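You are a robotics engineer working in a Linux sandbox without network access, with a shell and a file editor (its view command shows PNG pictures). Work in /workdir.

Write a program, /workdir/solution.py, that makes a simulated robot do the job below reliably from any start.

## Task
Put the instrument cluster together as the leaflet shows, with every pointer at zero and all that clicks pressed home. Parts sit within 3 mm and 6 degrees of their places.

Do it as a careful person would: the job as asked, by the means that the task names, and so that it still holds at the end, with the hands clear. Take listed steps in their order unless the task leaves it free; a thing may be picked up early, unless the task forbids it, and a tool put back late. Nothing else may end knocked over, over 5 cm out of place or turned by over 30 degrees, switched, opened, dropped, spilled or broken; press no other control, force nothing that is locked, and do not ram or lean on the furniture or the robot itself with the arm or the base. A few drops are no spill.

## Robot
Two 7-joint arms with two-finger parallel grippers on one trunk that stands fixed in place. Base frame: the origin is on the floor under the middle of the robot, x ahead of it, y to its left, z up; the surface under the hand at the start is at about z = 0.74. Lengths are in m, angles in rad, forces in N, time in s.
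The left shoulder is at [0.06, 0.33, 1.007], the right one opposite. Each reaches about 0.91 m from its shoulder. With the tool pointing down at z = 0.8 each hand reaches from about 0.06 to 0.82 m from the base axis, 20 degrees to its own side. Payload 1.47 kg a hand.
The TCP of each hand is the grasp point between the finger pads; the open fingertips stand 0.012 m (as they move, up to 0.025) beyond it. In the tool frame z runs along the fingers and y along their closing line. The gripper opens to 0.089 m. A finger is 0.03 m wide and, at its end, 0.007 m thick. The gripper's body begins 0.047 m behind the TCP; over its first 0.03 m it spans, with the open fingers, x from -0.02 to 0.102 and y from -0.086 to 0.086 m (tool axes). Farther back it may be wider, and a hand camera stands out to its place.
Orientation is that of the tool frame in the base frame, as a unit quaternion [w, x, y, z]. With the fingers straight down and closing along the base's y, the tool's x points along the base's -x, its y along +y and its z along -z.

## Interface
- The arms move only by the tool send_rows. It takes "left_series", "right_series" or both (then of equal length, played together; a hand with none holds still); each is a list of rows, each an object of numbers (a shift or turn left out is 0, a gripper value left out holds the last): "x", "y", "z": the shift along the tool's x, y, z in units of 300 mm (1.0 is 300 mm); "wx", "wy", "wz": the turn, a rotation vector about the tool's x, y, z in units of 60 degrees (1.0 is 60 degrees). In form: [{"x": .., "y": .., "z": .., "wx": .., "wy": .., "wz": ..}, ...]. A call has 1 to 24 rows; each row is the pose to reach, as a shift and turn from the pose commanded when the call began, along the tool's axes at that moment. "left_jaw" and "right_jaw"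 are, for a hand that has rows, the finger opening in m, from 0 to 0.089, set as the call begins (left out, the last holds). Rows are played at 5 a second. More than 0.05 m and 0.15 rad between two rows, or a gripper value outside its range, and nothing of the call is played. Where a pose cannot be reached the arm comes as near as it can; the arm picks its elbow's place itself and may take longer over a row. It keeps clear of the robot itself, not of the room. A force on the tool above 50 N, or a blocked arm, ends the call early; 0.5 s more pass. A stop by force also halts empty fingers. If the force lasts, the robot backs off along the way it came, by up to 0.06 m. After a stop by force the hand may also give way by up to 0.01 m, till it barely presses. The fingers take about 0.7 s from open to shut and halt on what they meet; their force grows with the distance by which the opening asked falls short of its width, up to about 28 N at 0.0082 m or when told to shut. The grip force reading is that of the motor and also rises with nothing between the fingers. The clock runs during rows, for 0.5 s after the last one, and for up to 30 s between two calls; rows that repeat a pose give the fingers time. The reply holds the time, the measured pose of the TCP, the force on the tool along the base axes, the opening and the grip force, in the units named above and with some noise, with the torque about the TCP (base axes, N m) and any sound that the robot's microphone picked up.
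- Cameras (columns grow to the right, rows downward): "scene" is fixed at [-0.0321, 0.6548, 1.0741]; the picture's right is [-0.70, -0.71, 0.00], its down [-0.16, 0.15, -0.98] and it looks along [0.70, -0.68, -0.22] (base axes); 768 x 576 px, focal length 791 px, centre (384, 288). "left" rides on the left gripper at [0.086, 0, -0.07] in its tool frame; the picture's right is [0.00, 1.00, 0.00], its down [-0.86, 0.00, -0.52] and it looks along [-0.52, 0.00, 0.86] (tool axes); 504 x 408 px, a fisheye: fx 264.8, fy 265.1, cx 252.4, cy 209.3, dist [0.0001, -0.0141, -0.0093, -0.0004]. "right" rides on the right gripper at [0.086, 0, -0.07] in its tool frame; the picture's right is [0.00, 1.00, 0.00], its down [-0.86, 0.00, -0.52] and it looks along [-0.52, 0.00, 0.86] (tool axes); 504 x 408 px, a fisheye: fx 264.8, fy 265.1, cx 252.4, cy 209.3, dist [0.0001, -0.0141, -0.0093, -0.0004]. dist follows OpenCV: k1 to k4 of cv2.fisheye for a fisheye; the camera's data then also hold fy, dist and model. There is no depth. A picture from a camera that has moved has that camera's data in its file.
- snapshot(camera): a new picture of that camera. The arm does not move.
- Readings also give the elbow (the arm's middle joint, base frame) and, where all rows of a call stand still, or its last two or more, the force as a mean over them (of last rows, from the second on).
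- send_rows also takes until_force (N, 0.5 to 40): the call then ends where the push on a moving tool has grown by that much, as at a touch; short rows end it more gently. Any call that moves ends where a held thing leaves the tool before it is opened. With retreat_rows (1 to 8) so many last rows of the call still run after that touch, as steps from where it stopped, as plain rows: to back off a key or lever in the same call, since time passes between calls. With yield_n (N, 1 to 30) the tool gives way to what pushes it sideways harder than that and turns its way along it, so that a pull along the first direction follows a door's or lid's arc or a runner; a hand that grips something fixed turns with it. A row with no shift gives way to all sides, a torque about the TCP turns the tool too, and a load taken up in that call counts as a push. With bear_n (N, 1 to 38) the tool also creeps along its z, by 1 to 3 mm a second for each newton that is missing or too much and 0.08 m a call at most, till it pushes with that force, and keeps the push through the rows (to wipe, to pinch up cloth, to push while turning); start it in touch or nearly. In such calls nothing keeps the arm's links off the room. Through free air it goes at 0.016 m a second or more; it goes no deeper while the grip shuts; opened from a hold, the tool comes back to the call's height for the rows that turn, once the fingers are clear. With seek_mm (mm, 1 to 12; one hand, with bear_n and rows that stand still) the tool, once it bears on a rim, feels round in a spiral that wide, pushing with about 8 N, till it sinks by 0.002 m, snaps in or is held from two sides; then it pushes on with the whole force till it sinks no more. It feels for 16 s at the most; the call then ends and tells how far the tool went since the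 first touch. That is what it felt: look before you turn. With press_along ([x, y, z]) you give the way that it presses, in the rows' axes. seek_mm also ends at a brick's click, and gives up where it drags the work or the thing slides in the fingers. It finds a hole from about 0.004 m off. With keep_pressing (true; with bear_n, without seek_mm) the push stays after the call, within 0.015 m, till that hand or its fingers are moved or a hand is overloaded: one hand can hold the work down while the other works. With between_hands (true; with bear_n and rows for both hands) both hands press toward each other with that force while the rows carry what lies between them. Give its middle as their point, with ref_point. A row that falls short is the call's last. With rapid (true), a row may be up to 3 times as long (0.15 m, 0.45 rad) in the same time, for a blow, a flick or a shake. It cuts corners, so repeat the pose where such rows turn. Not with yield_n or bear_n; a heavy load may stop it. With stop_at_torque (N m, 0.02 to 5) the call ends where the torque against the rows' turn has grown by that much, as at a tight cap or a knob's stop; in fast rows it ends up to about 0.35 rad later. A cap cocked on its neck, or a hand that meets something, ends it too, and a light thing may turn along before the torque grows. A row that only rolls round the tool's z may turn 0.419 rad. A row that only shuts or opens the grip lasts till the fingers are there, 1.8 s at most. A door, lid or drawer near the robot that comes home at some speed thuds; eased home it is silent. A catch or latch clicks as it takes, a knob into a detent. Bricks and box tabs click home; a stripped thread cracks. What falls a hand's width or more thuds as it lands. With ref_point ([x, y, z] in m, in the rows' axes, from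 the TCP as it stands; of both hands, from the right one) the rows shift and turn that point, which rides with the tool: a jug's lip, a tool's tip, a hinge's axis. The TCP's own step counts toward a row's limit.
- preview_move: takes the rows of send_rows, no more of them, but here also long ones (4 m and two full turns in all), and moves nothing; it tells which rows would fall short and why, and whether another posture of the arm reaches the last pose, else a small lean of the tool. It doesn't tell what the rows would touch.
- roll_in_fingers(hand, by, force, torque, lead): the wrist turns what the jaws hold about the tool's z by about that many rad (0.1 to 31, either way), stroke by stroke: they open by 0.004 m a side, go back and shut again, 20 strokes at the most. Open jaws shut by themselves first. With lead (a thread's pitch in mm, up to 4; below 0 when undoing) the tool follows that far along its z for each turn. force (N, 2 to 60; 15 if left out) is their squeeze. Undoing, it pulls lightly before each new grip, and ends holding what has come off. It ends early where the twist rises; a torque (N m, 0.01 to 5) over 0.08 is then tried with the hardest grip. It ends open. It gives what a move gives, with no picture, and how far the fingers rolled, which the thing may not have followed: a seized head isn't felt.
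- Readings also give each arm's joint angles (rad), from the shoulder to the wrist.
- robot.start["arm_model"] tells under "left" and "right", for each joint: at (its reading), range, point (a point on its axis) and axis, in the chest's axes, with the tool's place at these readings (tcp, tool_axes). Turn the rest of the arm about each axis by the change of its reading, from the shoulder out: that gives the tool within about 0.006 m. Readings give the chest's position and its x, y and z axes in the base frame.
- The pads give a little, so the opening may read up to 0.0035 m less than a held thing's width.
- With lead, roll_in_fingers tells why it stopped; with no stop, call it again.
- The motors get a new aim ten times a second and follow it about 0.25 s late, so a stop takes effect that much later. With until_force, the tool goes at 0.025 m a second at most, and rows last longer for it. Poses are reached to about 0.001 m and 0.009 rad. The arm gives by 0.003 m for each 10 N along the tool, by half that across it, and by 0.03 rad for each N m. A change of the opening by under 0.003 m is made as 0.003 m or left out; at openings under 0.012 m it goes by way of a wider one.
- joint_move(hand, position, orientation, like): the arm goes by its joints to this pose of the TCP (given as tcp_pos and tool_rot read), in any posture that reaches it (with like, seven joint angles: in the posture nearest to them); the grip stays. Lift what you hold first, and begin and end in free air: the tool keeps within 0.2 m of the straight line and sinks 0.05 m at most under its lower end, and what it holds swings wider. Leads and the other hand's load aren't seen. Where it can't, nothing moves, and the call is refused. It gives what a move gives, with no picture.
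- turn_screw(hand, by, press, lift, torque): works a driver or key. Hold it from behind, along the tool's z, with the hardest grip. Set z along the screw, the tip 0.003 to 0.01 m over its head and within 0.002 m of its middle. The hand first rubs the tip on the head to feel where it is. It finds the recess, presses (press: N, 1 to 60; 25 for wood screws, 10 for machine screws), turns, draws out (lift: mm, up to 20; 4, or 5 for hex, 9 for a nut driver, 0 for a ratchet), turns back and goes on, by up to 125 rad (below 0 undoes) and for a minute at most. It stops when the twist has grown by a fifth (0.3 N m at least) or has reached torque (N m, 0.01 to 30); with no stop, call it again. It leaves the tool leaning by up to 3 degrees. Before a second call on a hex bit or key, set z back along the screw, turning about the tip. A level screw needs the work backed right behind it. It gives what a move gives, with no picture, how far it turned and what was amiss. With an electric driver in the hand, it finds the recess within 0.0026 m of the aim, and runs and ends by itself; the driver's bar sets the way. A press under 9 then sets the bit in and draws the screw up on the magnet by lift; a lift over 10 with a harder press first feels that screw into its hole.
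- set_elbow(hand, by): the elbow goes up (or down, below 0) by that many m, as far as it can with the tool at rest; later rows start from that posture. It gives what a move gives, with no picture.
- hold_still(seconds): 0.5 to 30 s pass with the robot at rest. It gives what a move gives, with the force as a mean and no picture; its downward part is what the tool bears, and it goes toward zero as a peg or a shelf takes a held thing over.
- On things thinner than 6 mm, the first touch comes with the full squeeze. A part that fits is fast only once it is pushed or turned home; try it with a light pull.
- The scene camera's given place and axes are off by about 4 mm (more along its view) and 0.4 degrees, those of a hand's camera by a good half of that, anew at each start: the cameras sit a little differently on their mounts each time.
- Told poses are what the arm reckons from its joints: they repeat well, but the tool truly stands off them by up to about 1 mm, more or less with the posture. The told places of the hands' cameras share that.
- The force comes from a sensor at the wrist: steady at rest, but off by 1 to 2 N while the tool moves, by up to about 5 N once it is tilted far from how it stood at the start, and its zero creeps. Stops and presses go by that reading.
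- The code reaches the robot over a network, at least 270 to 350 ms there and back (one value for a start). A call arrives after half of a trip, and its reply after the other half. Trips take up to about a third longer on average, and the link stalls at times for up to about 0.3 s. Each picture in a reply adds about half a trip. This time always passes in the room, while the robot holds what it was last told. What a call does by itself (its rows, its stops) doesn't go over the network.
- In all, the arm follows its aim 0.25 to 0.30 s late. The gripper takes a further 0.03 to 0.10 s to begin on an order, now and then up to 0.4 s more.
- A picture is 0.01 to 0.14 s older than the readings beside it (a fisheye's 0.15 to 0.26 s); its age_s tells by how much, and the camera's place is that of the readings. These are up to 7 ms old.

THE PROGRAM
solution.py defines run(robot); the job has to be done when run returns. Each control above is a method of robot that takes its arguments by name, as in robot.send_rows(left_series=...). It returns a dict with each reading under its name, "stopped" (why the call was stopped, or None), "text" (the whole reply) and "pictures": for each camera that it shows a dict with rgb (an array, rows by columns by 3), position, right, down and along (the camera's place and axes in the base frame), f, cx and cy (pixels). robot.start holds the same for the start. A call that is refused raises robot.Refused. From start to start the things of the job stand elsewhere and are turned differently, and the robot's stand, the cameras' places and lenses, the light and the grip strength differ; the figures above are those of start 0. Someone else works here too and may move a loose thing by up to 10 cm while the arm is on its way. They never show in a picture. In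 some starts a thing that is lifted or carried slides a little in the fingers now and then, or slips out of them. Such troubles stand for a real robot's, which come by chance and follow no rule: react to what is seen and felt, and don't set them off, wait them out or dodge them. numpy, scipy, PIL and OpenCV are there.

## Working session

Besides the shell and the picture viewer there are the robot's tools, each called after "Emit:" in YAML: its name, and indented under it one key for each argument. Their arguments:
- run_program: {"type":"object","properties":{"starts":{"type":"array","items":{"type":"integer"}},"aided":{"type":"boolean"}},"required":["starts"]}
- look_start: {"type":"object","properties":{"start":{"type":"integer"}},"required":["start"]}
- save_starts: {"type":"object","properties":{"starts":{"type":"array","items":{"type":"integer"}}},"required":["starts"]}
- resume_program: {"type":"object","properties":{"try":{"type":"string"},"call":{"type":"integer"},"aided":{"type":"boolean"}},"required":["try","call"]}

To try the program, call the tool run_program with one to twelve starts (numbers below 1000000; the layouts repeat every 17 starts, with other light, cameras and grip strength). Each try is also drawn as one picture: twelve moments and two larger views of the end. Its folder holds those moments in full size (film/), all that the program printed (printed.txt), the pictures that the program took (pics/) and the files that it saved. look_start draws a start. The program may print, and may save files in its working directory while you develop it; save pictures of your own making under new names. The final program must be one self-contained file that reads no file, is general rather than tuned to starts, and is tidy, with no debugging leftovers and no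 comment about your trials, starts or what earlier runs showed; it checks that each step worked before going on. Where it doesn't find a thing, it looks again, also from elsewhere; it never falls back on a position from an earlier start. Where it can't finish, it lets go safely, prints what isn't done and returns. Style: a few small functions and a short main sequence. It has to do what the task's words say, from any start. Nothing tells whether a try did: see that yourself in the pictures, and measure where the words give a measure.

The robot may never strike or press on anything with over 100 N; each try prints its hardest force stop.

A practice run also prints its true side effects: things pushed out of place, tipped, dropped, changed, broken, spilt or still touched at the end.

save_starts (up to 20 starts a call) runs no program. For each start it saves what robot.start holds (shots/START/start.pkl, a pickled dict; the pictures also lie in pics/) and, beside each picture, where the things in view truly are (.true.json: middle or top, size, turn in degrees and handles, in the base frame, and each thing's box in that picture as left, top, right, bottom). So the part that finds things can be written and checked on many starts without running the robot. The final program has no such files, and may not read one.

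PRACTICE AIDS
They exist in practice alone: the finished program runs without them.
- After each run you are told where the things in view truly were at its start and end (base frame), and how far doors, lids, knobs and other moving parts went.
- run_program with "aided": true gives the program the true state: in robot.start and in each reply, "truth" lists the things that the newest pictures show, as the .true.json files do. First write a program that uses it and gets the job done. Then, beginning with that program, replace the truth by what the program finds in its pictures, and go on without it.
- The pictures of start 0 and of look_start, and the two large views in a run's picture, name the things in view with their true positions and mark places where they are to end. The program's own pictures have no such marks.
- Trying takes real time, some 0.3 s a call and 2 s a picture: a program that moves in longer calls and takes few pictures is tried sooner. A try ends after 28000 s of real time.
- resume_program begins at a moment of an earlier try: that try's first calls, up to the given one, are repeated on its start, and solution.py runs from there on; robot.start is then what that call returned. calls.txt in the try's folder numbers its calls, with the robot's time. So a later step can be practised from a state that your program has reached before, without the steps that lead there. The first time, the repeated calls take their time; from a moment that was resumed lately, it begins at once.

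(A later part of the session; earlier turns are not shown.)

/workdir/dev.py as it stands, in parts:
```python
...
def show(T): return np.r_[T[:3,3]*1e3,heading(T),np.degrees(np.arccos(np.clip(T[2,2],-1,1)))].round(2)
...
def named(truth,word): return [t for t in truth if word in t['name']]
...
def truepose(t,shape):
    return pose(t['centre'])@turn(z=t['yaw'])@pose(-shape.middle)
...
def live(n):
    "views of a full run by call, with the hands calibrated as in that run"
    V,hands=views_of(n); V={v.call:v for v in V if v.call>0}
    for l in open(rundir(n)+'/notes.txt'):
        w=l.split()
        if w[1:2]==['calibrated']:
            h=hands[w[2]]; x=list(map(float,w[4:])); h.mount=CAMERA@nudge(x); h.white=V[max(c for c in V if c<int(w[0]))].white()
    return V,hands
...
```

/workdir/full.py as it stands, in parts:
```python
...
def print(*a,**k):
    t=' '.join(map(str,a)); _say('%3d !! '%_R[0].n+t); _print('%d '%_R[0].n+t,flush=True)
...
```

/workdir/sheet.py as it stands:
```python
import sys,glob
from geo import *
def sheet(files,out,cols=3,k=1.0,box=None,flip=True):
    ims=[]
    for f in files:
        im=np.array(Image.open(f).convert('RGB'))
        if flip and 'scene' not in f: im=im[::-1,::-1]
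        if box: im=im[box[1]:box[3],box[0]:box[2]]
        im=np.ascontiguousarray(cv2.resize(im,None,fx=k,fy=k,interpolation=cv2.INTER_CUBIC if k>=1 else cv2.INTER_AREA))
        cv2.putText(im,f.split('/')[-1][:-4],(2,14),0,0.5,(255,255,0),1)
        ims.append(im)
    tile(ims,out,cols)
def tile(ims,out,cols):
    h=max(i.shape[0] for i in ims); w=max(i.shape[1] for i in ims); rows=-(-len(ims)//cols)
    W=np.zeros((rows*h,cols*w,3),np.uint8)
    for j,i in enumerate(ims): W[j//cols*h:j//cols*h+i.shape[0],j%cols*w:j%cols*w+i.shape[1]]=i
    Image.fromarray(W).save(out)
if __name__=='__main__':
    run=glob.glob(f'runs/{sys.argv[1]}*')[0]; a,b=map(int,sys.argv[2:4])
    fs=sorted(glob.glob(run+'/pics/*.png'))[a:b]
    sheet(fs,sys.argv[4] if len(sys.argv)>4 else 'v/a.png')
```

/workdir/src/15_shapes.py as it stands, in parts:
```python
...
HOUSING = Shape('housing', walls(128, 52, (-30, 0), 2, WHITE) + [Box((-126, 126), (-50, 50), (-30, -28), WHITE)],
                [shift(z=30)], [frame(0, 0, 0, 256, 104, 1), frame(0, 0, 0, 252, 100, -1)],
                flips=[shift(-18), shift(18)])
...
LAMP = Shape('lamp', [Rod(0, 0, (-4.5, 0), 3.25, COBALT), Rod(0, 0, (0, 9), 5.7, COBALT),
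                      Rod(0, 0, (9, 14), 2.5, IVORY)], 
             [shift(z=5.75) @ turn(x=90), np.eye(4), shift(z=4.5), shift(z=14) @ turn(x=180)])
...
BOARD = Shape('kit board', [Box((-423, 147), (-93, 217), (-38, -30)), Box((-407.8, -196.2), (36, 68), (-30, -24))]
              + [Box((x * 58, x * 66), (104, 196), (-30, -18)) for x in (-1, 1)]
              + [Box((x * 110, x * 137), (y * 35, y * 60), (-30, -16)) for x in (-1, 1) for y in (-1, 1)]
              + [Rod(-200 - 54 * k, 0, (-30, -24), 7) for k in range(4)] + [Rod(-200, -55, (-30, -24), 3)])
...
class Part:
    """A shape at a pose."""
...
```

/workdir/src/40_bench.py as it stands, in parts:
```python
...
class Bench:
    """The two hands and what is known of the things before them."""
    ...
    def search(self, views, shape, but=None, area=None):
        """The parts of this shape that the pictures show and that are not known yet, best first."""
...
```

```bash
cd /workdir && cat src/55_lens.py src/60_steps.py
```

```text
# ---------------------------------------------------------------- the lens

CORNERS = (shift(-134, -58), shift(134, 58))
DIAGONAL = unit(np.array([134.0, 58, 0]))


class Cradle:
    """The lens is wider than the fingers open: each hand cradles one of two opposite corners between its fingers."""

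    def __init__(self, bench, places):
        self.hands, tips = bench.hands, tip_length(24)
        left = [turn(z=45) @ shift(12, 0, -depth) @ turn(y=-lean) @ DOWN @ turn(z=180) @ shift(-15, 0, 0.9 - tips)
                for lean, depth in ((20, 5), (26, 4.5), (31, 3))]
        right = [turn(z=225) @ shift(12) @ turn(y=lean) @ DOWN @ shift(15, 0, 8 - tips) for lean in (0, 9, 18)]
        self.holds = []
        for hand, corner, holds in zip(self.hands, CORNERS, (left, right)):
            easy = [hold for hold in holds if min(hand.arm.spare(T @ corner @ hold) for T in places) > 0.02]
            self.holds.append(easy[0] if easy else holds[-1])

    def around(self, lens, x, y):
        """The tool poses that stand this far (mm) outside the corners of a lens."""
        return [lens @ corner @ shift(sign * x, sign * y) @ hold
                for corner, sign, hold in zip(CORNERS, (-1, 1), self.holds)]

    def move(self, stations, step, **options):
        """Moves both hands together through pairs of poses; tells whether they got there."""
        path = [[hand.aim for hand in self.hands]]
        for goals in stations:
            starts = path[-1]
            count = int(max(apart(start, goal)[0] for start, goal in zip(starts, goals)) / step) + 1
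            path += [[blend(start, goal, (k + 1) / count) for start, goal in zip(starts, goals)] for k in range(count)]
        path = path[1:] + path[-1:]
        for first in range(0, len(path), 24):
            paths = list(zip(*path[first:first + 24]))
            reply = self.hands[0].robot.send_rows(**{hand.side + '_series': hand.rows(rows)
                                                     for hand, rows in zip(self.hands, paths)}, **options)
            if not all([hand.arrive(reply, rows[-1]) for hand, rows in zip(self.hands, paths)]):
                return False
        return True

    def held(self):
        """The pose of the lens between the hands, and how far they stand outside its corners (mm)."""
        return between(*(hand.pose @ inv(hold) for hand, hold in zip(self.hands, self.holds)))

    def squeeze(self):
        return (self.hands[1].force - self.hands[0].force) @ self.held()[0][:3, :3] @ DIAGONAL / 2

    def feel_height(self, lens):
        """Stretched out so far, the left hand feels for the kit board beside the lens to make sure of its height."""
        left, beside = self.hands[0], self.around(lens @ shift(25, -32), 0, 0)[0]
        clearance = apply(beside, gripper_shape(24).hull)[:, 2].min() - (lens[2, 3] - 20 * MM)
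        error = touch(left, pose((0, 0, -clearance)) @ beside, 24) * -beside[2, 2]
        left.move(left.aim @ shift(z=-45))
        if abs(error) < 6:
            self.holds[0] = shift(z=error) @ self.holds[0]

    def take(self, lens):
        """Lays the fingers against the long sides first, which turns the lens a little, and then against its ends."""
        turned = lens @ turn(z=-1.8)
        if not self.move([self.around(lens, 7, 7)], 5, until_force=4):
            raise Trouble('the fingers met something at the lens')
        self.move([self.around(turned, 5, 0)], 1.5, until_force=4)
        self.move([self.around(turned, -5, 0)], 0.7, until_force=2)
        for _ in range(2):
            self.carry(self.held()[0], 1)

    def carry(self, goal, step, **options):
        """Carries the lens in short stretches, and keeps the squeeze at about 5 N."""
        for stretches in range(int(apart(self.held()[0], goal)[0] / 60) + 1, 0, -1):
            (lens, gap), squeeze = self.held(), self.squeeze()
            note('carry', '%.1f' % gap, squeeze, lens)
            if abs(gap) > 3.5:
                raise Trouble('the lens is not between the hands')
            gap += np.clip((squeeze - 5) / 3, -1, 1)
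            self.move([self.around(blend(lens, goal, 1 / stretches), *gap * DIAGONAL[:2])], step, **options)

    def shake(self, lens, radius):
        """Pushes the lens, which lies loose on the hood, round in a circle so that it drops over the hood's edge."""
        circle = [lens @ shift(radius * np.cos(a), radius * np.sin(a)) for a in np.radians(range(0, 541, 45))]
        self.move([self.around(lens, 7, 7)], 4, until_force=6)
        self.move([self.around(T, 1.5, 1.5) for T in (lens, *circle, lens)], 1.7, until_force=8)

    def leave(self):
        lens = self.held()[0]
        self.move([self.around(lens, 8, 8), self.around(lens, 8, 8), self.around(shift(z=55) @ lens, 8, 8)], 6)

    def come(self, lens):
        for hand, goal in zip(self.hands[::-1], self.around(shift(z=30) @ lens, 7, 7)[::-1]):
            hand.go(goal, jaw=24)


def between(a, b):
    """The pose of a lens with its cradled corners at two poses, and how far these lie outside them (mm)."""
    way = (b - a)[:3, 3]
    yaw = np.degrees(np.arctan2(way[1], way[0]) - np.arctan2(DIAGONAL[1], DIAGONAL[0]))
    return pose((a + b)[:3, 3] / 2) @ turn(z=yaw), np.linalg.norm(way) / 2 / MM - np.hypot(134, 58)


def lens_place(bench):
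    """Where the lens belongs, each hand measuring the hood for its own corner."""
    hood, corners = bench.fitted(HOOD)[0], []
    for hand, corner in zip(bench.hands, CORNERS):
        views = bench.overlook(hand, hood.pose @ shift(-50 * hand.arm.sense))
        corners.append(remeasure(bench, views, hood) @ shift(z=2) @ corner)
    return between(*corners)[0]


def lay_lens(bench):
    lens, home = find(bench, LENS), lens_place(bench)
    bench.inspect(bench.overlook(bench.right, lens.pose @ shift(40)), lens)
    cradle = Cradle(bench, [lens.pose, home])
    cradle.feel_height(lens.pose)
    cradle.come(lens.pose)
    cradle.take(lens.pose)
    start = cradle.held()[0]
    for goal, step in ((shift(z=15) @ start, 3), (pose((0, 0, (home - start)[2, 3] + 25 * MM)) @ start, 8),
                       (home @ shift(z=25), 12), (home @ shift(z=18), 3), (home @ shift(z=14), 2)):
        cradle.carry(goal, step)
    if cradle.squeeze() < 1.5:
        raise Trouble('the lens slipped')
    cradle.carry(home @ shift(z=-1), 1.5, until_force=2)
    note('lens', 'down', 0, inv(home) @ cradle.held()[0])
    if (cradle.held()[0] - home)[2, 3] > 4.5 * MM:
        cradle.shake(home @ shift(z=8), 4)
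    cradle.leave()
    lens.pose = home
    bench.fix(lens)


def click_lens(bench):
    """Presses the lens home once it is felt to have dropped onto its catches."""
    lens, right = bench.fitted(LENS)[0].pose, bench.right
    for radius in (4.5, 6, 7):
        height = touch(bench.use(right), lens @ tips_on((0, 0, 0), 270))
        if height < -3:
            raise Trouble('the lens is not on the hood')
        if height < 4.3:
            break
        right.move(right.aim @ shift(z=-40))
        cradle = Cradle(bench, [lens])
        cradle.come(lens @ shift(z=8))
        cradle.shake(lens @ shift(z=8), radius)
        cradle.leave()
    else:
        raise Trouble('the lens does not drop over the hood')
    snaps = right.snaps + 2
    for x in (-100, 100, None):
        if press_home(right, snaps):
            return
        if x is not None:
            touch(right, lens @ tips_on((x * MM, 0, 0), 270))
    raise Trouble('the lens did not click twice')


# ---------------------------------------------------------------- the steps

def sight_kit(bench, hand, places):
    """Looks from these places till the housing and the circuit board are seen; returns them and the picture."""
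    for x, y, z in places:
        bench.use(hand).go(hand.lookout(x, y, z), jaw=89)
        view = hand.look()
        hand.white = view.white()
        if hand.white is not None:
            calibrate(hand, [view], [])
            parts = [part for shape in (HOUSING, CIRCUIT) for part in bench.search([view], shape)[:1]]
            if len(parts) == 2:
                return parts, view
    raise Trouble('the housing and the circuit board are not to be seen')


def get_ready(bench):
    """Finds the housing and the circuit board, and with them how each camera sits on its hand."""
    (housing, _), _ = sight_kit(bench, bench.left, [(x, y, 1.04) for x in (0.62, 0.52, 0.72) for y in (0, 0.15, -0.1)])
    x, y, _ = housing.middle
    for hand in bench.hands:
        (housing, circuit), view = sight_kit(bench, hand, [(x + 0.1, y + j, 0.99) for j in (0, 0.04, -0.04)])
        hand.go(hand_at((x + 0.057, y + 0.02 * hand.arm.sense, 0.9), 70 * hand.arm.sense))
        share = calibrate(hand, [view, hand.look()], [housing, circuit])
        note('calibrated', hand.side, share, inv(CAMERA) @ hand.mount)
        if share < 0.6:
            raise Trouble('the cameras could not be checked')
        hand.level = housing.pose[2, 3] - 30 * MM
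    housing.pose = housing.pose @ turn(z=180 * (housing.pose[0, 1] < 0))
    bench.fixed, bench.level = [housing, Part(BOARD, housing.pose)], bench.right.level
    bench.survey(thorough=False)


def lay_in(bench, shape, plans_for, height, rim):
    """Lays a big part on its place, height mm over the housing's rim, and checks how it lies."""
    part, housing = find(bench, shape), bench.fitted(HOUSING)[0]
    home = housing.pose @ shift(z=height)
    plan = bench.best(part, plans_for(bench, part), home) or plans_for(bench, part)[0]
    home = remeasure(bench, bench.look_around(plan.hand, home @ plan.grip), housing) @ shift(z=height)
    hand, _ = pick(bench, part, plans_for, home)
    hand.move(hand.raised(hand.aim))
    for over in (48, rim + 8):
        hand.measure_load(hand.look(), SLIDE)
        hand.go(home @ shift(z=over) @ hand.grip)
    hand.measure_load(hand.look(), SLIDE)
    feel_in(hand, home, rim)
    hand.release(60, 8)
    views = bench.overlook(hand, home)
    part.pose, share = locate(views, AS_FITTED.get(shape, shape), home, (2, 2, 2, 1, 1, 1), WIDE, [housing])
    note('lies', shape.name, share, inv(home) @ part.pose)
    if share < 0.35 or apart(home, part.pose)[0] > 3.5 or tilt(part.pose) > 1.5:
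        raise Trouble(f'the {shape.name} does not lie right')
    part.pose = level(part.pose)
    bench.fix(part)


def circuit_grips(bench, part):
    return [plan for x, y in SPINDLES[:2]
            for plan in grips(bench.hands[::-1], 29, shift(x, y, 5), 3.8, (90, 270), (0, -8, 8, -14, 14), play=12)]


def fit_circuit(bench):
    lay_in(bench, CIRCUIT, circuit_grips, -20.5, 22.1)


def plug_in(bench, shape, plans_for, place, yaws, top):
    """Puts a lamp or the display into the circuit board and clicks it home."""
    circuit = bench.fitted(CIRCUIT)[0]
    hand = take_upright(bench, shape, plans_for, circuit.pose @ shift(*place))
    part = hand.load
    part.pose = circuit.pose @ shift(*place, 2)
    plan = bench.best(part, [Plan(hand, turn(z=yaw) @ hand.grip, 0, hand.width, 0) for yaw in yaws])
    if plan is None:
        raise Trouble(f'there is no way in for the {shape.name}')
    hand.grip, snaps = plan.grip, hand.snaps
    hand.go(circuit.pose @ shift(*place, 42) @ hand.grip)
    view = hand.look()
    hand.measure_load(view, (0.5, 0.1, 0.5, FIXED, FIXED, 3 if shape is DISPLAY else FIXED))
    home = remeasure(bench, [view], circuit, hidden_by=[part]) @ shift(*place)
    sound(hand, home, 4.5, view, np.copysign(5, -place[1] * hand.grip[1, 1]))
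    feel_in(hand, home, 4.5)
    hand.press(19)
    note('pressed', shape.name, hand.snaps - snaps, inv(home) @ part.pose)
    hand.release(25)
    part.pose = home
    if hand.snaps == snaps:
        click_home(bench, hand, part, top, 7.5)
    bench.fix(part)


def fit_display(bench):
    plug_in(bench, DISPLAY, display_grips, SLOT, [0], 15)


def fit_lamp(bench):
    plug_in(bench, LAMP, lamp_grips, SOCKETS[len(bench.fitted(LAMP))], range(0, 360, 10), 9)


def fit_dial(bench):
    lay_in(bench, DIAL, dial_grips, -1.3, 33)


def pointer_grips(bench, part):
    return grips([bench.left], part.shape.solids[0].r / MM * 2, shift(z=-4), 3, (0, 180), (0, -8, 8))


def needle_angle(hand, part, home):
    """Measures a pointer that stands on its spindle: by how many degrees the red of its needle is turned from zero."""
    view, angles = hand.look(), np.arange(-40, 40.1, 0.5)
    hub = locate([view], part.shape, home, (1, 1, 0.5, FIXED, FIXED, 8))[0][:3, 3]
    needle = grid(part.shape.solids[1].high[0] / MM * np.linspace(0.7, 0.95, 8), np.zeros(1))[0] - (0, 0, 5 * MM)
    fan = np.array([apply(inv(view.camera) @ pose(hub, home[:3, :3]) @ turn(z=angle), needle) for angle in angles])
    red = sample(view.tint[..., 0], view.project(fan)).mean(1)
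    red -= np.median(red)
    if red.max() < 0.1:
        raise Trouble('the pointer is not on its spindle')
    angle = np.average(angles, weights=(red - red.max() / 2).clip(0))
    part.pose = pose(hub, home[:3, :3]) @ turn(z=angle)
    note('needle', part.shape.name, red.max(), inv(home) @ part.pose)
    return angle


def fit_pointer(bench):
    """Sets a pointer on its spindle, turns it till the needle is seen at zero, and clicks it home from above."""
    count, dial = len(bench.fitted(LONG) + bench.fitted(SHORT)), bench.fitted(DIAL)[0]
    part, spindle = find(bench, LONG if count < 2 else SHORT), shift(*SPINDLES[count], 11.3) @ turn(z=ZERO)
    hand, plan = pick(bench, part, pointer_grips, dial.pose @ spindle)
    snaps = hand.snaps
    hand.go(dial.pose @ spindle @ shift(z=35.5) @ hand.grip)
    view = hand.look()
    hand.measure_load(view, (1.5, 0.3, 0.5, FIXED, FIXED, 1.5))
    home = remeasure(bench, [view], dial, [part]) @ spindle
    sound(hand, home, 5.5, view)
    feel_in(hand, home, 5.5)
    for attempt in range(6):
        hand.release(22)
        angle = needle_angle(hand, part, home @ shift(z=1))
        if abs(angle) < 2 + 0.4 * attempt or hand.snaps > snaps:
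            break
        hand.lower(part.pose @ plan.grip, 8, force=4)
        if hand.take(part, plan.grip, plan.width):
            hand.move(part.pose @ turn(z=-angle) @ inv(part.pose) @ hand.aim)
    else:
        raise Trouble('the pointer does not stay at zero')
    if hand.snaps == snaps:
        hand = click_home(bench, hand, part, -1, 0)
    hand.move(hand.aim, jaw=30)
    bench.fix(part)
    if abs(needle_angle(hand, part, pose(part.pose[:3, 3], home[:3, :3]))) > 6:
        print('A pointer is fast, but not at zero.')


def hood_grips(bench, part):
    """The hood is the same both ways round; it is taken by the wall that is to be in front."""
    part.pose = part.pose @ turn(z=180 * (part.pose[0, 1] < 0))
    return [plan for x in (0, -25, 25) for plan in
            grips(bench.hands[::-1], 7, shift(x, -51.5, -6), 6, (0, 180), (0, -10, 10), cost=abs(x) / 5, play=14)]


def fit_hood(bench):
    lay_in(bench, HOOD, hood_grips, 18.2, 6)


def button_grips(bench, part):
    return grips(bench.hands, 11, shift(z=-5), 3, range(0, 360, 20), (0, -12, -24), (0, -8, 8))


def fit_button(bench):
    part, dial = find(bench, BUTTON), bench.fitted(DIAL)[0]
    hand, _ = pick(bench, part, button_grips)
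    part.pose = dial.pose @ shift(*STEM, 36.8)
    plan = bench.best(part, [Plan(hand, turn(z=yaw) @ hand.grip, 0, 20, abs(yaw) / 90) for yaw in range(-180, 180, 20)])
    if plan is None:
        raise Trouble('the stem is out of reach')
    hand.grip, snaps = plan.grip, hand.snaps
    hand.go(part.pose @ shift(z=35) @ hand.grip)
    view = hand.look()
    hand.measure_load(view, (1.5, 0.3, 0.5, FIXED, FIXED, FIXED))
    home = remeasure(bench, [view], dial, [part]) @ shift(*STEM, 36.8)
    sound(hand, home, 7, view)
    feel_in(hand, home, 7)
    if hand.snaps == snaps:
        hand.press(15)
    hand.release(25)
    part.pose = home
    if hand.snaps == snaps:
        click_home(bench, hand, part, 0, 0)
    bench.fix(part)


def let_go(bench):
    """Lays down what the hands hold, and parks them; what else is loose has to be looked for anew."""
    def rise(hand):
        hand.move(hand.raised(hand.aim))

    def unload(hand):
        if hand.load:
            part = hand.load
            set_down(bench, bench.use(hand))
            bench.laid.append(part)
    bench.laid = []
    for action in (rise, unload, unload, bench.use):
        for hand in bench.hands:
            try:
                action(hand)
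            except (Trouble, hand.robot.Refused) as trouble:
                print(trouble)
    bench.loose = []


ATTEMPTS = 4
STEPS = [('camera check', get_ready), ('circuit board', fit_circuit), ('display', fit_display),
         *[('lamp', fit_lamp)] * 4, ('dial plate', fit_dial), *[('pointer', fit_pointer)] * 4,
         ('hood', fit_hood), ('lens', lay_lens), ('catches of the lens', click_lens), ('button', fit_button)]


def run(robot):
    bench = Bench(robot)
    for number, (name, step) in enumerate(STEPS):
        for _ in range(ATTEMPTS):
            try:
                step(bench)
                break
            except (Trouble, robot.Refused) as trouble:
                print(f'{name}: {trouble}')
                let_go(bench)
        else:
            print('Not done:', ', '.join(name for name, _ in STEPS[number:]))
            return
    let_go(bench)
    print('The cluster is put together.')
```

```bash
cd /workdir && cat dev.py ed.py nt.sh t77.py t17.py && ls runs | tail -20 && ./nt.sh 31 33 200 330 | head -120
```

```text
"""offline helpers: exec the sources, rebuild views from logs"""
import glob,sys,types
import numpy as np
from PIL import Image
import geo
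from geo import loadlog,withrgb,rundir
from sheet import tile
np.set_printoptions(suppress=True,precision=3,linewidth=200)
for _f in sorted(glob.glob('/workdir/src/*.py')): exec(compile(open(_f).read(),_f,'exec'))
def note(*a): pass
class FakeHand:
    def __init__(s,side): s.side=side; s.mount=CAMERA; s.width=88.9; s.white=None
def toldpose(d,c):
    w,x,y,z=d[c+'_tool_rot']; return pose(d[c+'_tcp_pos'],Rotation.from_quat([x,y,z,w]).as_matrix())
def views_of(n,hands=None):
    hands=hands or {c:FakeHand(c) for c in('left','right')}; out=[]
    for i,name,kw,d in loadlog(n):
        for c in hands:
            if c+'_grip_width' in d: hands[c].width=d[c+'_grip_width']*1e3; hands[c].pose=toldpose(d,c)
            if c in d['pictures'] and 'file' in d['pictures'][c]:
                v=View(withrgb(d['pictures'][c]),hands[c]); v.call=i; v.side=c; v.truth=d.get('truth'); out.append(v)
    return out,hands
def at(x,y,z,yaw=-90): return pose((x,y,z))@turn(z=yaw)
def show(T): return np.r_[T[:3,3]*1e3,heading(T),np.degrees(np.arccos(np.clip(T[2,2],-1,1)))].round(2)
def overlay(v,items,k=3,crop=None,gamma=0.75):
    im=cv2.resize((255*(v.rgb/255)**gamma).astype(np.uint8),None,fx=k,fy=k,interpolation=cv2.INTER_CUBIC); px=[]
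    for j,(shape,T) in enumerate(items):
        C=inv(v.camera)@T; E=shape.edges(inv(C)[:3,3]); P=apply(C,E[:,:3]); ok=v.shows(P)
        for u,o in zip(v.project(P),ok):
            cv2.circle(im,(int((u[0]+.5)*k),int((u[1]+.5)*k)),1,[(255,0,0),(255,255,0),(0,255,255),(255,0,255)][j%4] if o else (90,90,255),-1)
        px.append(v.project(P).mean(0))
    if crop:
        im=np.pad(im,((crop,crop),(crop,crop),(0,0))); c=np.clip((px[0]*k).astype(int),0,[504*k,408*k])+crop; im=im[c[1]-crop//2:c[1]+crop//2,c[0]-crop//2:c[0]+crop//2]
    return np.ascontiguousarray(im[::-1,::-1])
import pickle
def survey(n):
    d=glob.glob('/workdir/runs/01[67]_start%d'%n)[0]; f=open(d+'/log.pkl','rb'); hands={c:FakeHand(c) for c in('left','right')}; V=[]; truth={}
    while True:
        try: i,name,kw,r=pickle.load(f)
        except EOFError: break
        for t in r.get('truth') or []: truth[(t['name'],tuple(t['centre']))]=t
        for c in hands:
            if c+'_grip_width' in r: hands[c].pose=toldpose(r,c)
            if c in r['pictures']:
                p=dict(r['pictures'][c]); p['rgb']=np.array(Image.open(d+'/lp/'+p['key']).convert('RGB')); v=View(p,hands[c]); v.call=i; v.side=c; V.append(v)
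    return V,hands,list(truth.values())
def named(truth,word): return [t for t in truth if word in t['name']]
def zoomed(v,P,size=40,px=200):
    g=(np.arange(px)+.5)*size/px-size/2
    W=np.array(P)+np.stack(np.broadcast_arrays(-g[:,None],-g[None,:],0),-1)*MM
    return np.clip(sample(v.rgb,v.project(apply(inv(v.camera),W)),cv2.INTER_CUBIC),0,255).astype(np.uint8)
def best_view(V,P):
    def cost(v):
        c=apply(inv(v.camera),np.array([P])); return np.linalg.norm(c)/max(unit(c)[0,2],.1)+(0 if v.shows(c)[0] else 9)
    return min(V,key=cost)

def off(A,B):
    D=inv(A)@B; return np.r_[D[:3,3]*1e3,np.degrees(rotvec(D))].round(2)
def truepose(t,shape):
    return pose(t['centre'])@turn(z=t['yaw'])@pose(-shape.middle)
def _ready(n):
    "survey views of a layout with calibrated, white balanced hands"
    V,hands,T=survey(n); V=[v for v in V if v.call>0]; H=truepose(named(T,'housing')[0],HOUSING)
    for c,h in hands.items():
        W=[v for v in V if v.side==c]; h.white=W[-2].white(); P=[Part(HOUSING,H),Part(CIRCUIT,H@shift(0,150,-16.4))]; h.share=calibrate(h,W[-2:],P); h.housing=P[0].pose; h.circuit=P[1].pose
    return V,hands,T,H

def ready(n):
    import os
    V,hands,T=survey(n); V=[v for v in V if v.call>0]; T=[t for t in T if 'yaw' in t]; H=truepose(named(T,'housing')[0],HOUSING); f='/workdir/v/cal%d.pkl'%n
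    if not os.path.exists(f):
        _,h2,_,_=_ready(n); pickle.dump({c:h.__dict__ for c,h in h2.items()},open(f,'wb'))
    for c,d in pickle.load(open(f,'rb')).items(): hands[c].__dict__.update(d)
    return V,hands,T,H
def patchview(v,shape,T,size=None,px=240,extra=()):
    "a zoomed view with the outline of the painted shape"
    c=apply(inv(v.camera)@T,shape.middle); half=size or shape.radius/MM+6
    across=unit(np.cross((0,1,0),c)); F=pose(c,np.transpose([-across,-np.cross(unit(c),across),unit(c)])); st=np.linspace(-half,half,px); P=apply(F,grid(st,st))
    im=np.clip(255*(np.maximum(sample(v.rgb,v.project(P),cv2.INTER_CUBIC),0)/255)**.8,0,255).astype(np.uint8)
    for k,(sh,W) in enumerate([(shape,T),*extra]):
        I=inv(W)@v.camera; d,paint=sh.cast(I[:3,3],unit(P)@I[:3,:3].T)
        e=(paint!=np.roll(paint,1,0))|(paint!=np.roll(paint,1,1)); im[e]=[(255,0,0),(255,255,0),(0,255,255)][k%3]
    return im
def label(im,t): cv2.putText(im,str(t),(2,12),0,.42,(255,255,0),1); return im

def live(n):
    "views of a full run by call, with the hands calibrated as in that run"
    V,hands=views_of(n); V={v.call:v for v in V if v.call>0}
    for l in open(rundir(n)+'/notes.txt'):
        w=l.split()
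        if w[1:2]==['calibrated']:
            h=hands[w[2]]; x=list(map(float,w[4:])); h.mount=CAMERA@nudge(x); h.white=V[max(c for c in V if c<int(w[0]))].white()
    return V,hands
def sheet_of(ims,cols,name='v/a.png'):
    h,w=ims[0].shape[:2]; out=np.zeros((h*((len(ims)-1)//cols+1),w*cols,3),np.uint8)
    for k,im in enumerate(ims): out[k//cols*h:k//cols*h+h,k%cols*w:k%cols*w+w]=im
    Image.fromarray(out).save(name)
def sub(p,a,b):
    p='/workdir/'+p; s=open(p).read(); assert s.count(a)==1,(p,a,s.count(a)); open(p,'w').write(s.replace(a,b))
def between(p,a,b,new):
    "replaces the text from a up to (not including) b; b None: to the end"
    p='/workdir/'+p; s=open(p).read(); assert s.count(a)==1,(p,a,s.count(a)); i=s.index(a); j=len(s) if b is None else s.index(b,i+1); open(p,'w').write(s[:i]+new+s[j:])
#!/bin/bash
# nt.sh RUN START FROM TO : notes between calls, without survey finds
awk -v a=$3 -v b=$4 '{c=($1=="==")?c:$1+0} c>=a && c<=b' /workdir/runs/$(printf %03d $1)_start$2/notes.txt | grep -v ' found ' | grep '^[ =0-9][ =0-9]' | grep -v '^  [ A-Za-z~]' | cut -c1-${5:-80}
from t17 import *
import dev,time,types
class FH(Exception): pass
def stop(hand,top,opening=0,beyond=5): raise FH(hand.side,top)
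dev.touch=stop
for n in eval(sys.argv[1]):
    B,T,H=cached(n); got=[]; dev.note=lambda w,name,m,P: got.append((m,P)); s='%d:'%n; B.use=lambda h:h
    for p in list(B.loose):
        if p.shape is LAMP:
            pl=B.best(p,lamp_grips(B,p))
            if pl.cost>66:
                t0=time.process_time(); W=ways_out(B,p); s+='\n  (%d,%d,%d) c%.0f ways %d'%(*p.middle*1e3,pl.cost,len(W))
                if W: s+=' best %d/%d'%(heading(W[0][0]),W[0][1])
                got.clear()
                try: shove(B,p); s+=' no'
                except FH as e:
                    side,top=e.args; w=W[len(got)-1]; s+=' -> %s dir %d/%d yaw %d h %.1f'%(side,heading(w[0]),w[1],heading(top@DOWN),(top[2,3]-p.bottom)*1e3-tip_length(0))
                    q=Part(LAMP,w[0]@shift(w[1])@inv(w[0])@p.pose); B.loose.remove(p); pl=B.best(q,lamp_grips(B,q)); B.loose.insert(0,p); s+=' then c%.0f'%got[-1][0]
                s+=' %.1fs'%(time.process_time()-t0)
    print(s,flush=True)
"""offline survey of all layouts -> v/benchN.pkl"""
from dev import *
import dev,time,types
def offline(n):
    V,hands,T,H=ready(n); start=pickle.load(open('shots/%d/start.pkl'%n,'rb'))
    B=Bench(types.SimpleNamespace(start=start)); h=Part(HOUSING,hands['right'].housing); B.fixed=[h,Part(BOARD,h.pose)]; B.level=h.pose[2,3]-.03
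    B.views=[v for v in V if v.call<=(18 if v.side=='left' else 5)]
    return B,T,H
NAMES={s.name:s for s in [*KIT,LEAFLET]}
def cached(n):
    B,T,H=offline(n)
    for name,P in pickle.load(open('v/bench%d.pkl'%n,'rb')): (B.fixed if name=='leaflet' else B.loose).append(Part(NAMES[name],P))
    return B,T,H
WORD={CIRCUIT:'circuit',DIAL:'dial pl',HOOD:'hood',LENS:'lens',LAMP:'lamp',LONG:'long',SHORT:'short',BUTTON:'button',DISPLAY:'display'}
if __name__=='__main__':
  for n in eval(sys.argv[1]):
    B,T,H=offline(n); got=[]; dev.note=lambda w,name,m,P: got.append((name,m,P)); t0=time.process_time()
    B.take_stock(False); s='%d (%.0fs)'%(n,time.process_time()-t0)
    for shape,word in WORD.items():
        s+=' '+shape.name[:3]+':'; tr=named(T,word); ok=0
        for name,m,P in got:
            if name==shape.name:
                mid=Part(shape,P).middle; d=[np.linalg.norm(mid-t['centre'])*1e3 for t in tr]
                if min(d,default=99)<(9 if shape in(LONG,SHORT) else 3.5): s+=' %d'%(100*m); ok+=1
                else: s+=' X%d/%.0f'%(100*m,min(min(d,default=99),99))
        if ok<KIT[shape]: s+=' MISS'
    print(s,flush=True); pickle.dump([(p.shape.name,p.pose) for p in B.loose+B.fitted(LEAFLET)],open('v/bench%d.pkl'%n,'wb'))
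030_start48
030_start52
031_start33
031_start39
031_start44
031_start46
031_start47
031_start49
031_start51
031_start53
031_start54
031_start57
031_start59
031_start69
032_start0
032_start1
032_start2
032_start33
032_start8
032_start9
200 over  1.50 -0.1 0.2 1.5 0 0 -0.4
202 pressed lamp 1.00 0.4 -0.6 0.1 -0.2 -0.4 0.1
== lamp (call 204, cpu 102)
204 plan left 5.95 383.4 149.5 775.5 -179.2 180
204 plan left 5.95 383.4 149.5 775.5 -179.2 180
213 inspect lamp 0.76 365 149.1 753.2 -87.1 90
213 plan left 6.05 382.2 150 775 -177.1 180
215 still lamp 0.72 -0.1 0 -0.2 0 -0.3 0
222 snag lamp 10.00 3.4 0.3 0.3 0 0 0
227 inspect lamp 0.29 360.3 150.7 749 -89 90
227 !! lamp: the lamp is no longer there
== lamp (call 231, cpu 107)
259 plan left 60.86 693.7 181.6 767.2 -139.4 180
259 plan left 60.86 693.7 181.6 767.2 -139.4 180
265 inspect lamp 0.77 683.4 172.5 746.3 130 90
265 plan left 59.78 695.9 183.1 767.1 -139.8 180
267 still lamp 0.05 0 0 0 0 0 0
271 inspect lamp 0.08 680.9 172 745.4 130.1 90
271 plan left 56.95 702.6 258.6 766.9 -133.6 180
273 still lamp 0.73 0.1 0 -1.1 0 -1.6 0
278 plan None inf 399.5 188.8 775.2 45 180
278 plan None inf 415.1 226.4 775.2 -90 180
278 plan None inf 415.1 182.3 775.2 90 180
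278 plan None inf 389.5 193.8 775.2 45 180
278 plan left 2.98 405.1 231.4 775.2 -90 180
284 plan left 2.98 404.2 231.1 775.1 -89.7 179.9
290 inspect lamp 0.79 405 213.7 752.6 -1.4 90.1
290 plan left 2.98 405.6 231 775 -91.4 179.9
292 still lamp 0.73 -0.2 0 0.7 0 -0.2 0
308 hand-over lamp 0.69 0.5 1.6 -1.3 0 0 0
317 plan right 1.35 474.2 -44.3 786.7 -39.8 180
320 in hand lamp 0.42 -0.2 0.1 -0.3 0 0 0
320 remeasure circuit board 0.90 0.3 -0.1 0.4 0 0 0.3
323 touch lamp -0.11 471.4 -48.2 789.5 -39.5 179.9
326 over  1.30 0 0.4 1.3 0 -0.1 0
328 pressed lamp 1.00 0.2 0.1 0.3 0 0 0.1
== lamp (call 330, cpu 145)
330 plan left 5.56 417.9 349.2 775.1 -134 180
330 plan left 5.56 417.9 349.2 775.1 -134 180
```

```bash
cd /workdir; cat t68.py t51.py calls.py
```

```text
"zoom on a base point: RUN:START/x,y,z/calls"
from dev import *
ims=[]
for a in sys.argv[1:]:
    run,p,calls=a.split('/'); V,hands=live(run); p=np.array(list(map(float,p.split(','))))
    for c in map(int,calls.split(',')):
        v=V[c]; im=patchview(v,Shape('x',[Box((-.2,.2),(-.2,.2),(-.2,.2),GREY)]),pose(p[:3]*MM),size=p[3] if len(p)>3 else 30,px=380)
        print(c,[(t['name'][:12],t['centre'],t['yaw'],t['tilt']) for t in v.truth if 'centre' in t and 'yaw' in t and np.linalg.norm(t['centre']-p[:3]*MM)<.025])
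        ims.append(label(im,'%s %d'%(run,c)))
sheet_of(ims,min(5,len(ims)))
from dev import *
def pics(run,calls,crop=None):
    V,hands=live(run)
    return [label(cv2.resize(np.clip(255*(V[c].rgb/255)**.8,0,255).astype(np.uint8)[::-1,::-1],None,fx=1.3,fy=1.3,interpolation=cv2.INTER_CUBIC),'%s %d'%(run,c)) for c in calls]
if __name__=='__main__':
    ims=[]
    for a in sys.argv[1:]:
        r,c=a.split('/'); ims+=pics(r,list(map(int,c.split(','))))
    sheet_of(ims,min(3,len(ims)))
"""calls.py RUN[:start] a b : short list of logged calls"""
import sys,re
from dev import *
import geo
a,b=int(sys.argv[2]),int(sys.argv[3]); last={}
for i,name,kw,d in loadlog(sys.argv[1]):
    if not a<=i<=b: continue
    sides=[c for c in('left','right') if c+'_series' in kw or kw.get('hand')==c]
    s='%d %s'%(i,name[:5])
    if 'refused' in d: print(s,d['refused'][:200]); continue
    for c in sides:
        s+=' %s n%d %s w%.1f F%s'%(c[0],len(kw.get(c+'_series',[])),(np.array(d[c+'_tcp_pos'])*1e3).round(1).tolist(),d[c+'_grip_width']*1e3,np.round(d[c+'_ft_force'],1).tolist())
    s+=' '+' '.join('%s=%s'%(k.replace('until_force','uf').replace('left_','').replace('right_',''),round(v,4) if isinstance(v,float) else v) for k,v in kw.items() if not k.endswith('series') and k not in('hand','position','orientation','like'))
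    print(s,'t%.0f'%d.get('time_s',0),(d.get('stopped') or '')[:50],d.get('heard') or '','REACH' if 'out of reach' in d.get('text','') else '')
```

```bash
cd /workdir && cat > t79.py <<'E'
from dev import *
import dev,types
V,hands=live('31:33')
start=pickle.load(open('shots/16/start.pkl','rb'))
B=Bench(types.SimpleNamespace(start=start))
tr={}
for c,v in V.items():
    if 231<=c<=259:
        for t in v.truth or []:
            if 'yaw' in t: tr[t['name']]=t
H=truepose(named(tr.values(),'housing')[0],HOUSING); B.fixed=[Part(HOUSING,H),Part(BOARD,H)]; B.level=H[2,3]-.03
views=[v for c,v in V.items() if 231<=c<=259]
for t in named(tr.values(),'lamp'): print(t['name'],t['centre'],t['yaw'],t['tilt'])
dev.note=lambda w,n,m,P: print(w,n,round(m,2),show(P))
B.search(views,LAMP)
for h in hands.values(): h.level=B.level
print('near'); B.search([V[c] for c in (225,227) if c in V],LAMP)
E
OMP_NUM_THREADS=1 python3 t79.py; grep ' found lamp' runs/032_*/notes.txt | awk '$NF>170' | head -20
```

```text
blue dial lamp [0.688, 0.175, 0.746] -50.0 90
found lamp 0.67 [682.7  172.25 745.68 131.42  90.  ]
found lamp 0.66 [349.53 148.15 753.95   0.01 180.  ]
found lamp 0.65 [406.1  336.91 753.53 -44.01  90.  ]
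found lamp 0.47 [479.98  -7.53 752.39   0.     0.  ]
near
found lamp 0.69 [349.25 147.87 753.86   0.02 180.  ]
found lamp 0.6 [406.86 334.72 753.75 -56.22  90.  ]
found lamp 0.53 [481.69 -10.6  753.86  45.43  90.  ]
runs/032_start0/notes.txt: 50 found lamp 0.51 720.8 163.9 762.8 0 180
runs/032_start2/notes.txt: 70 found lamp 0.52 435.7 249.4 754 0 180
runs/032_start2/notes.txt: 84 found lamp 0.48 487.1 163.2 762 0 180
```

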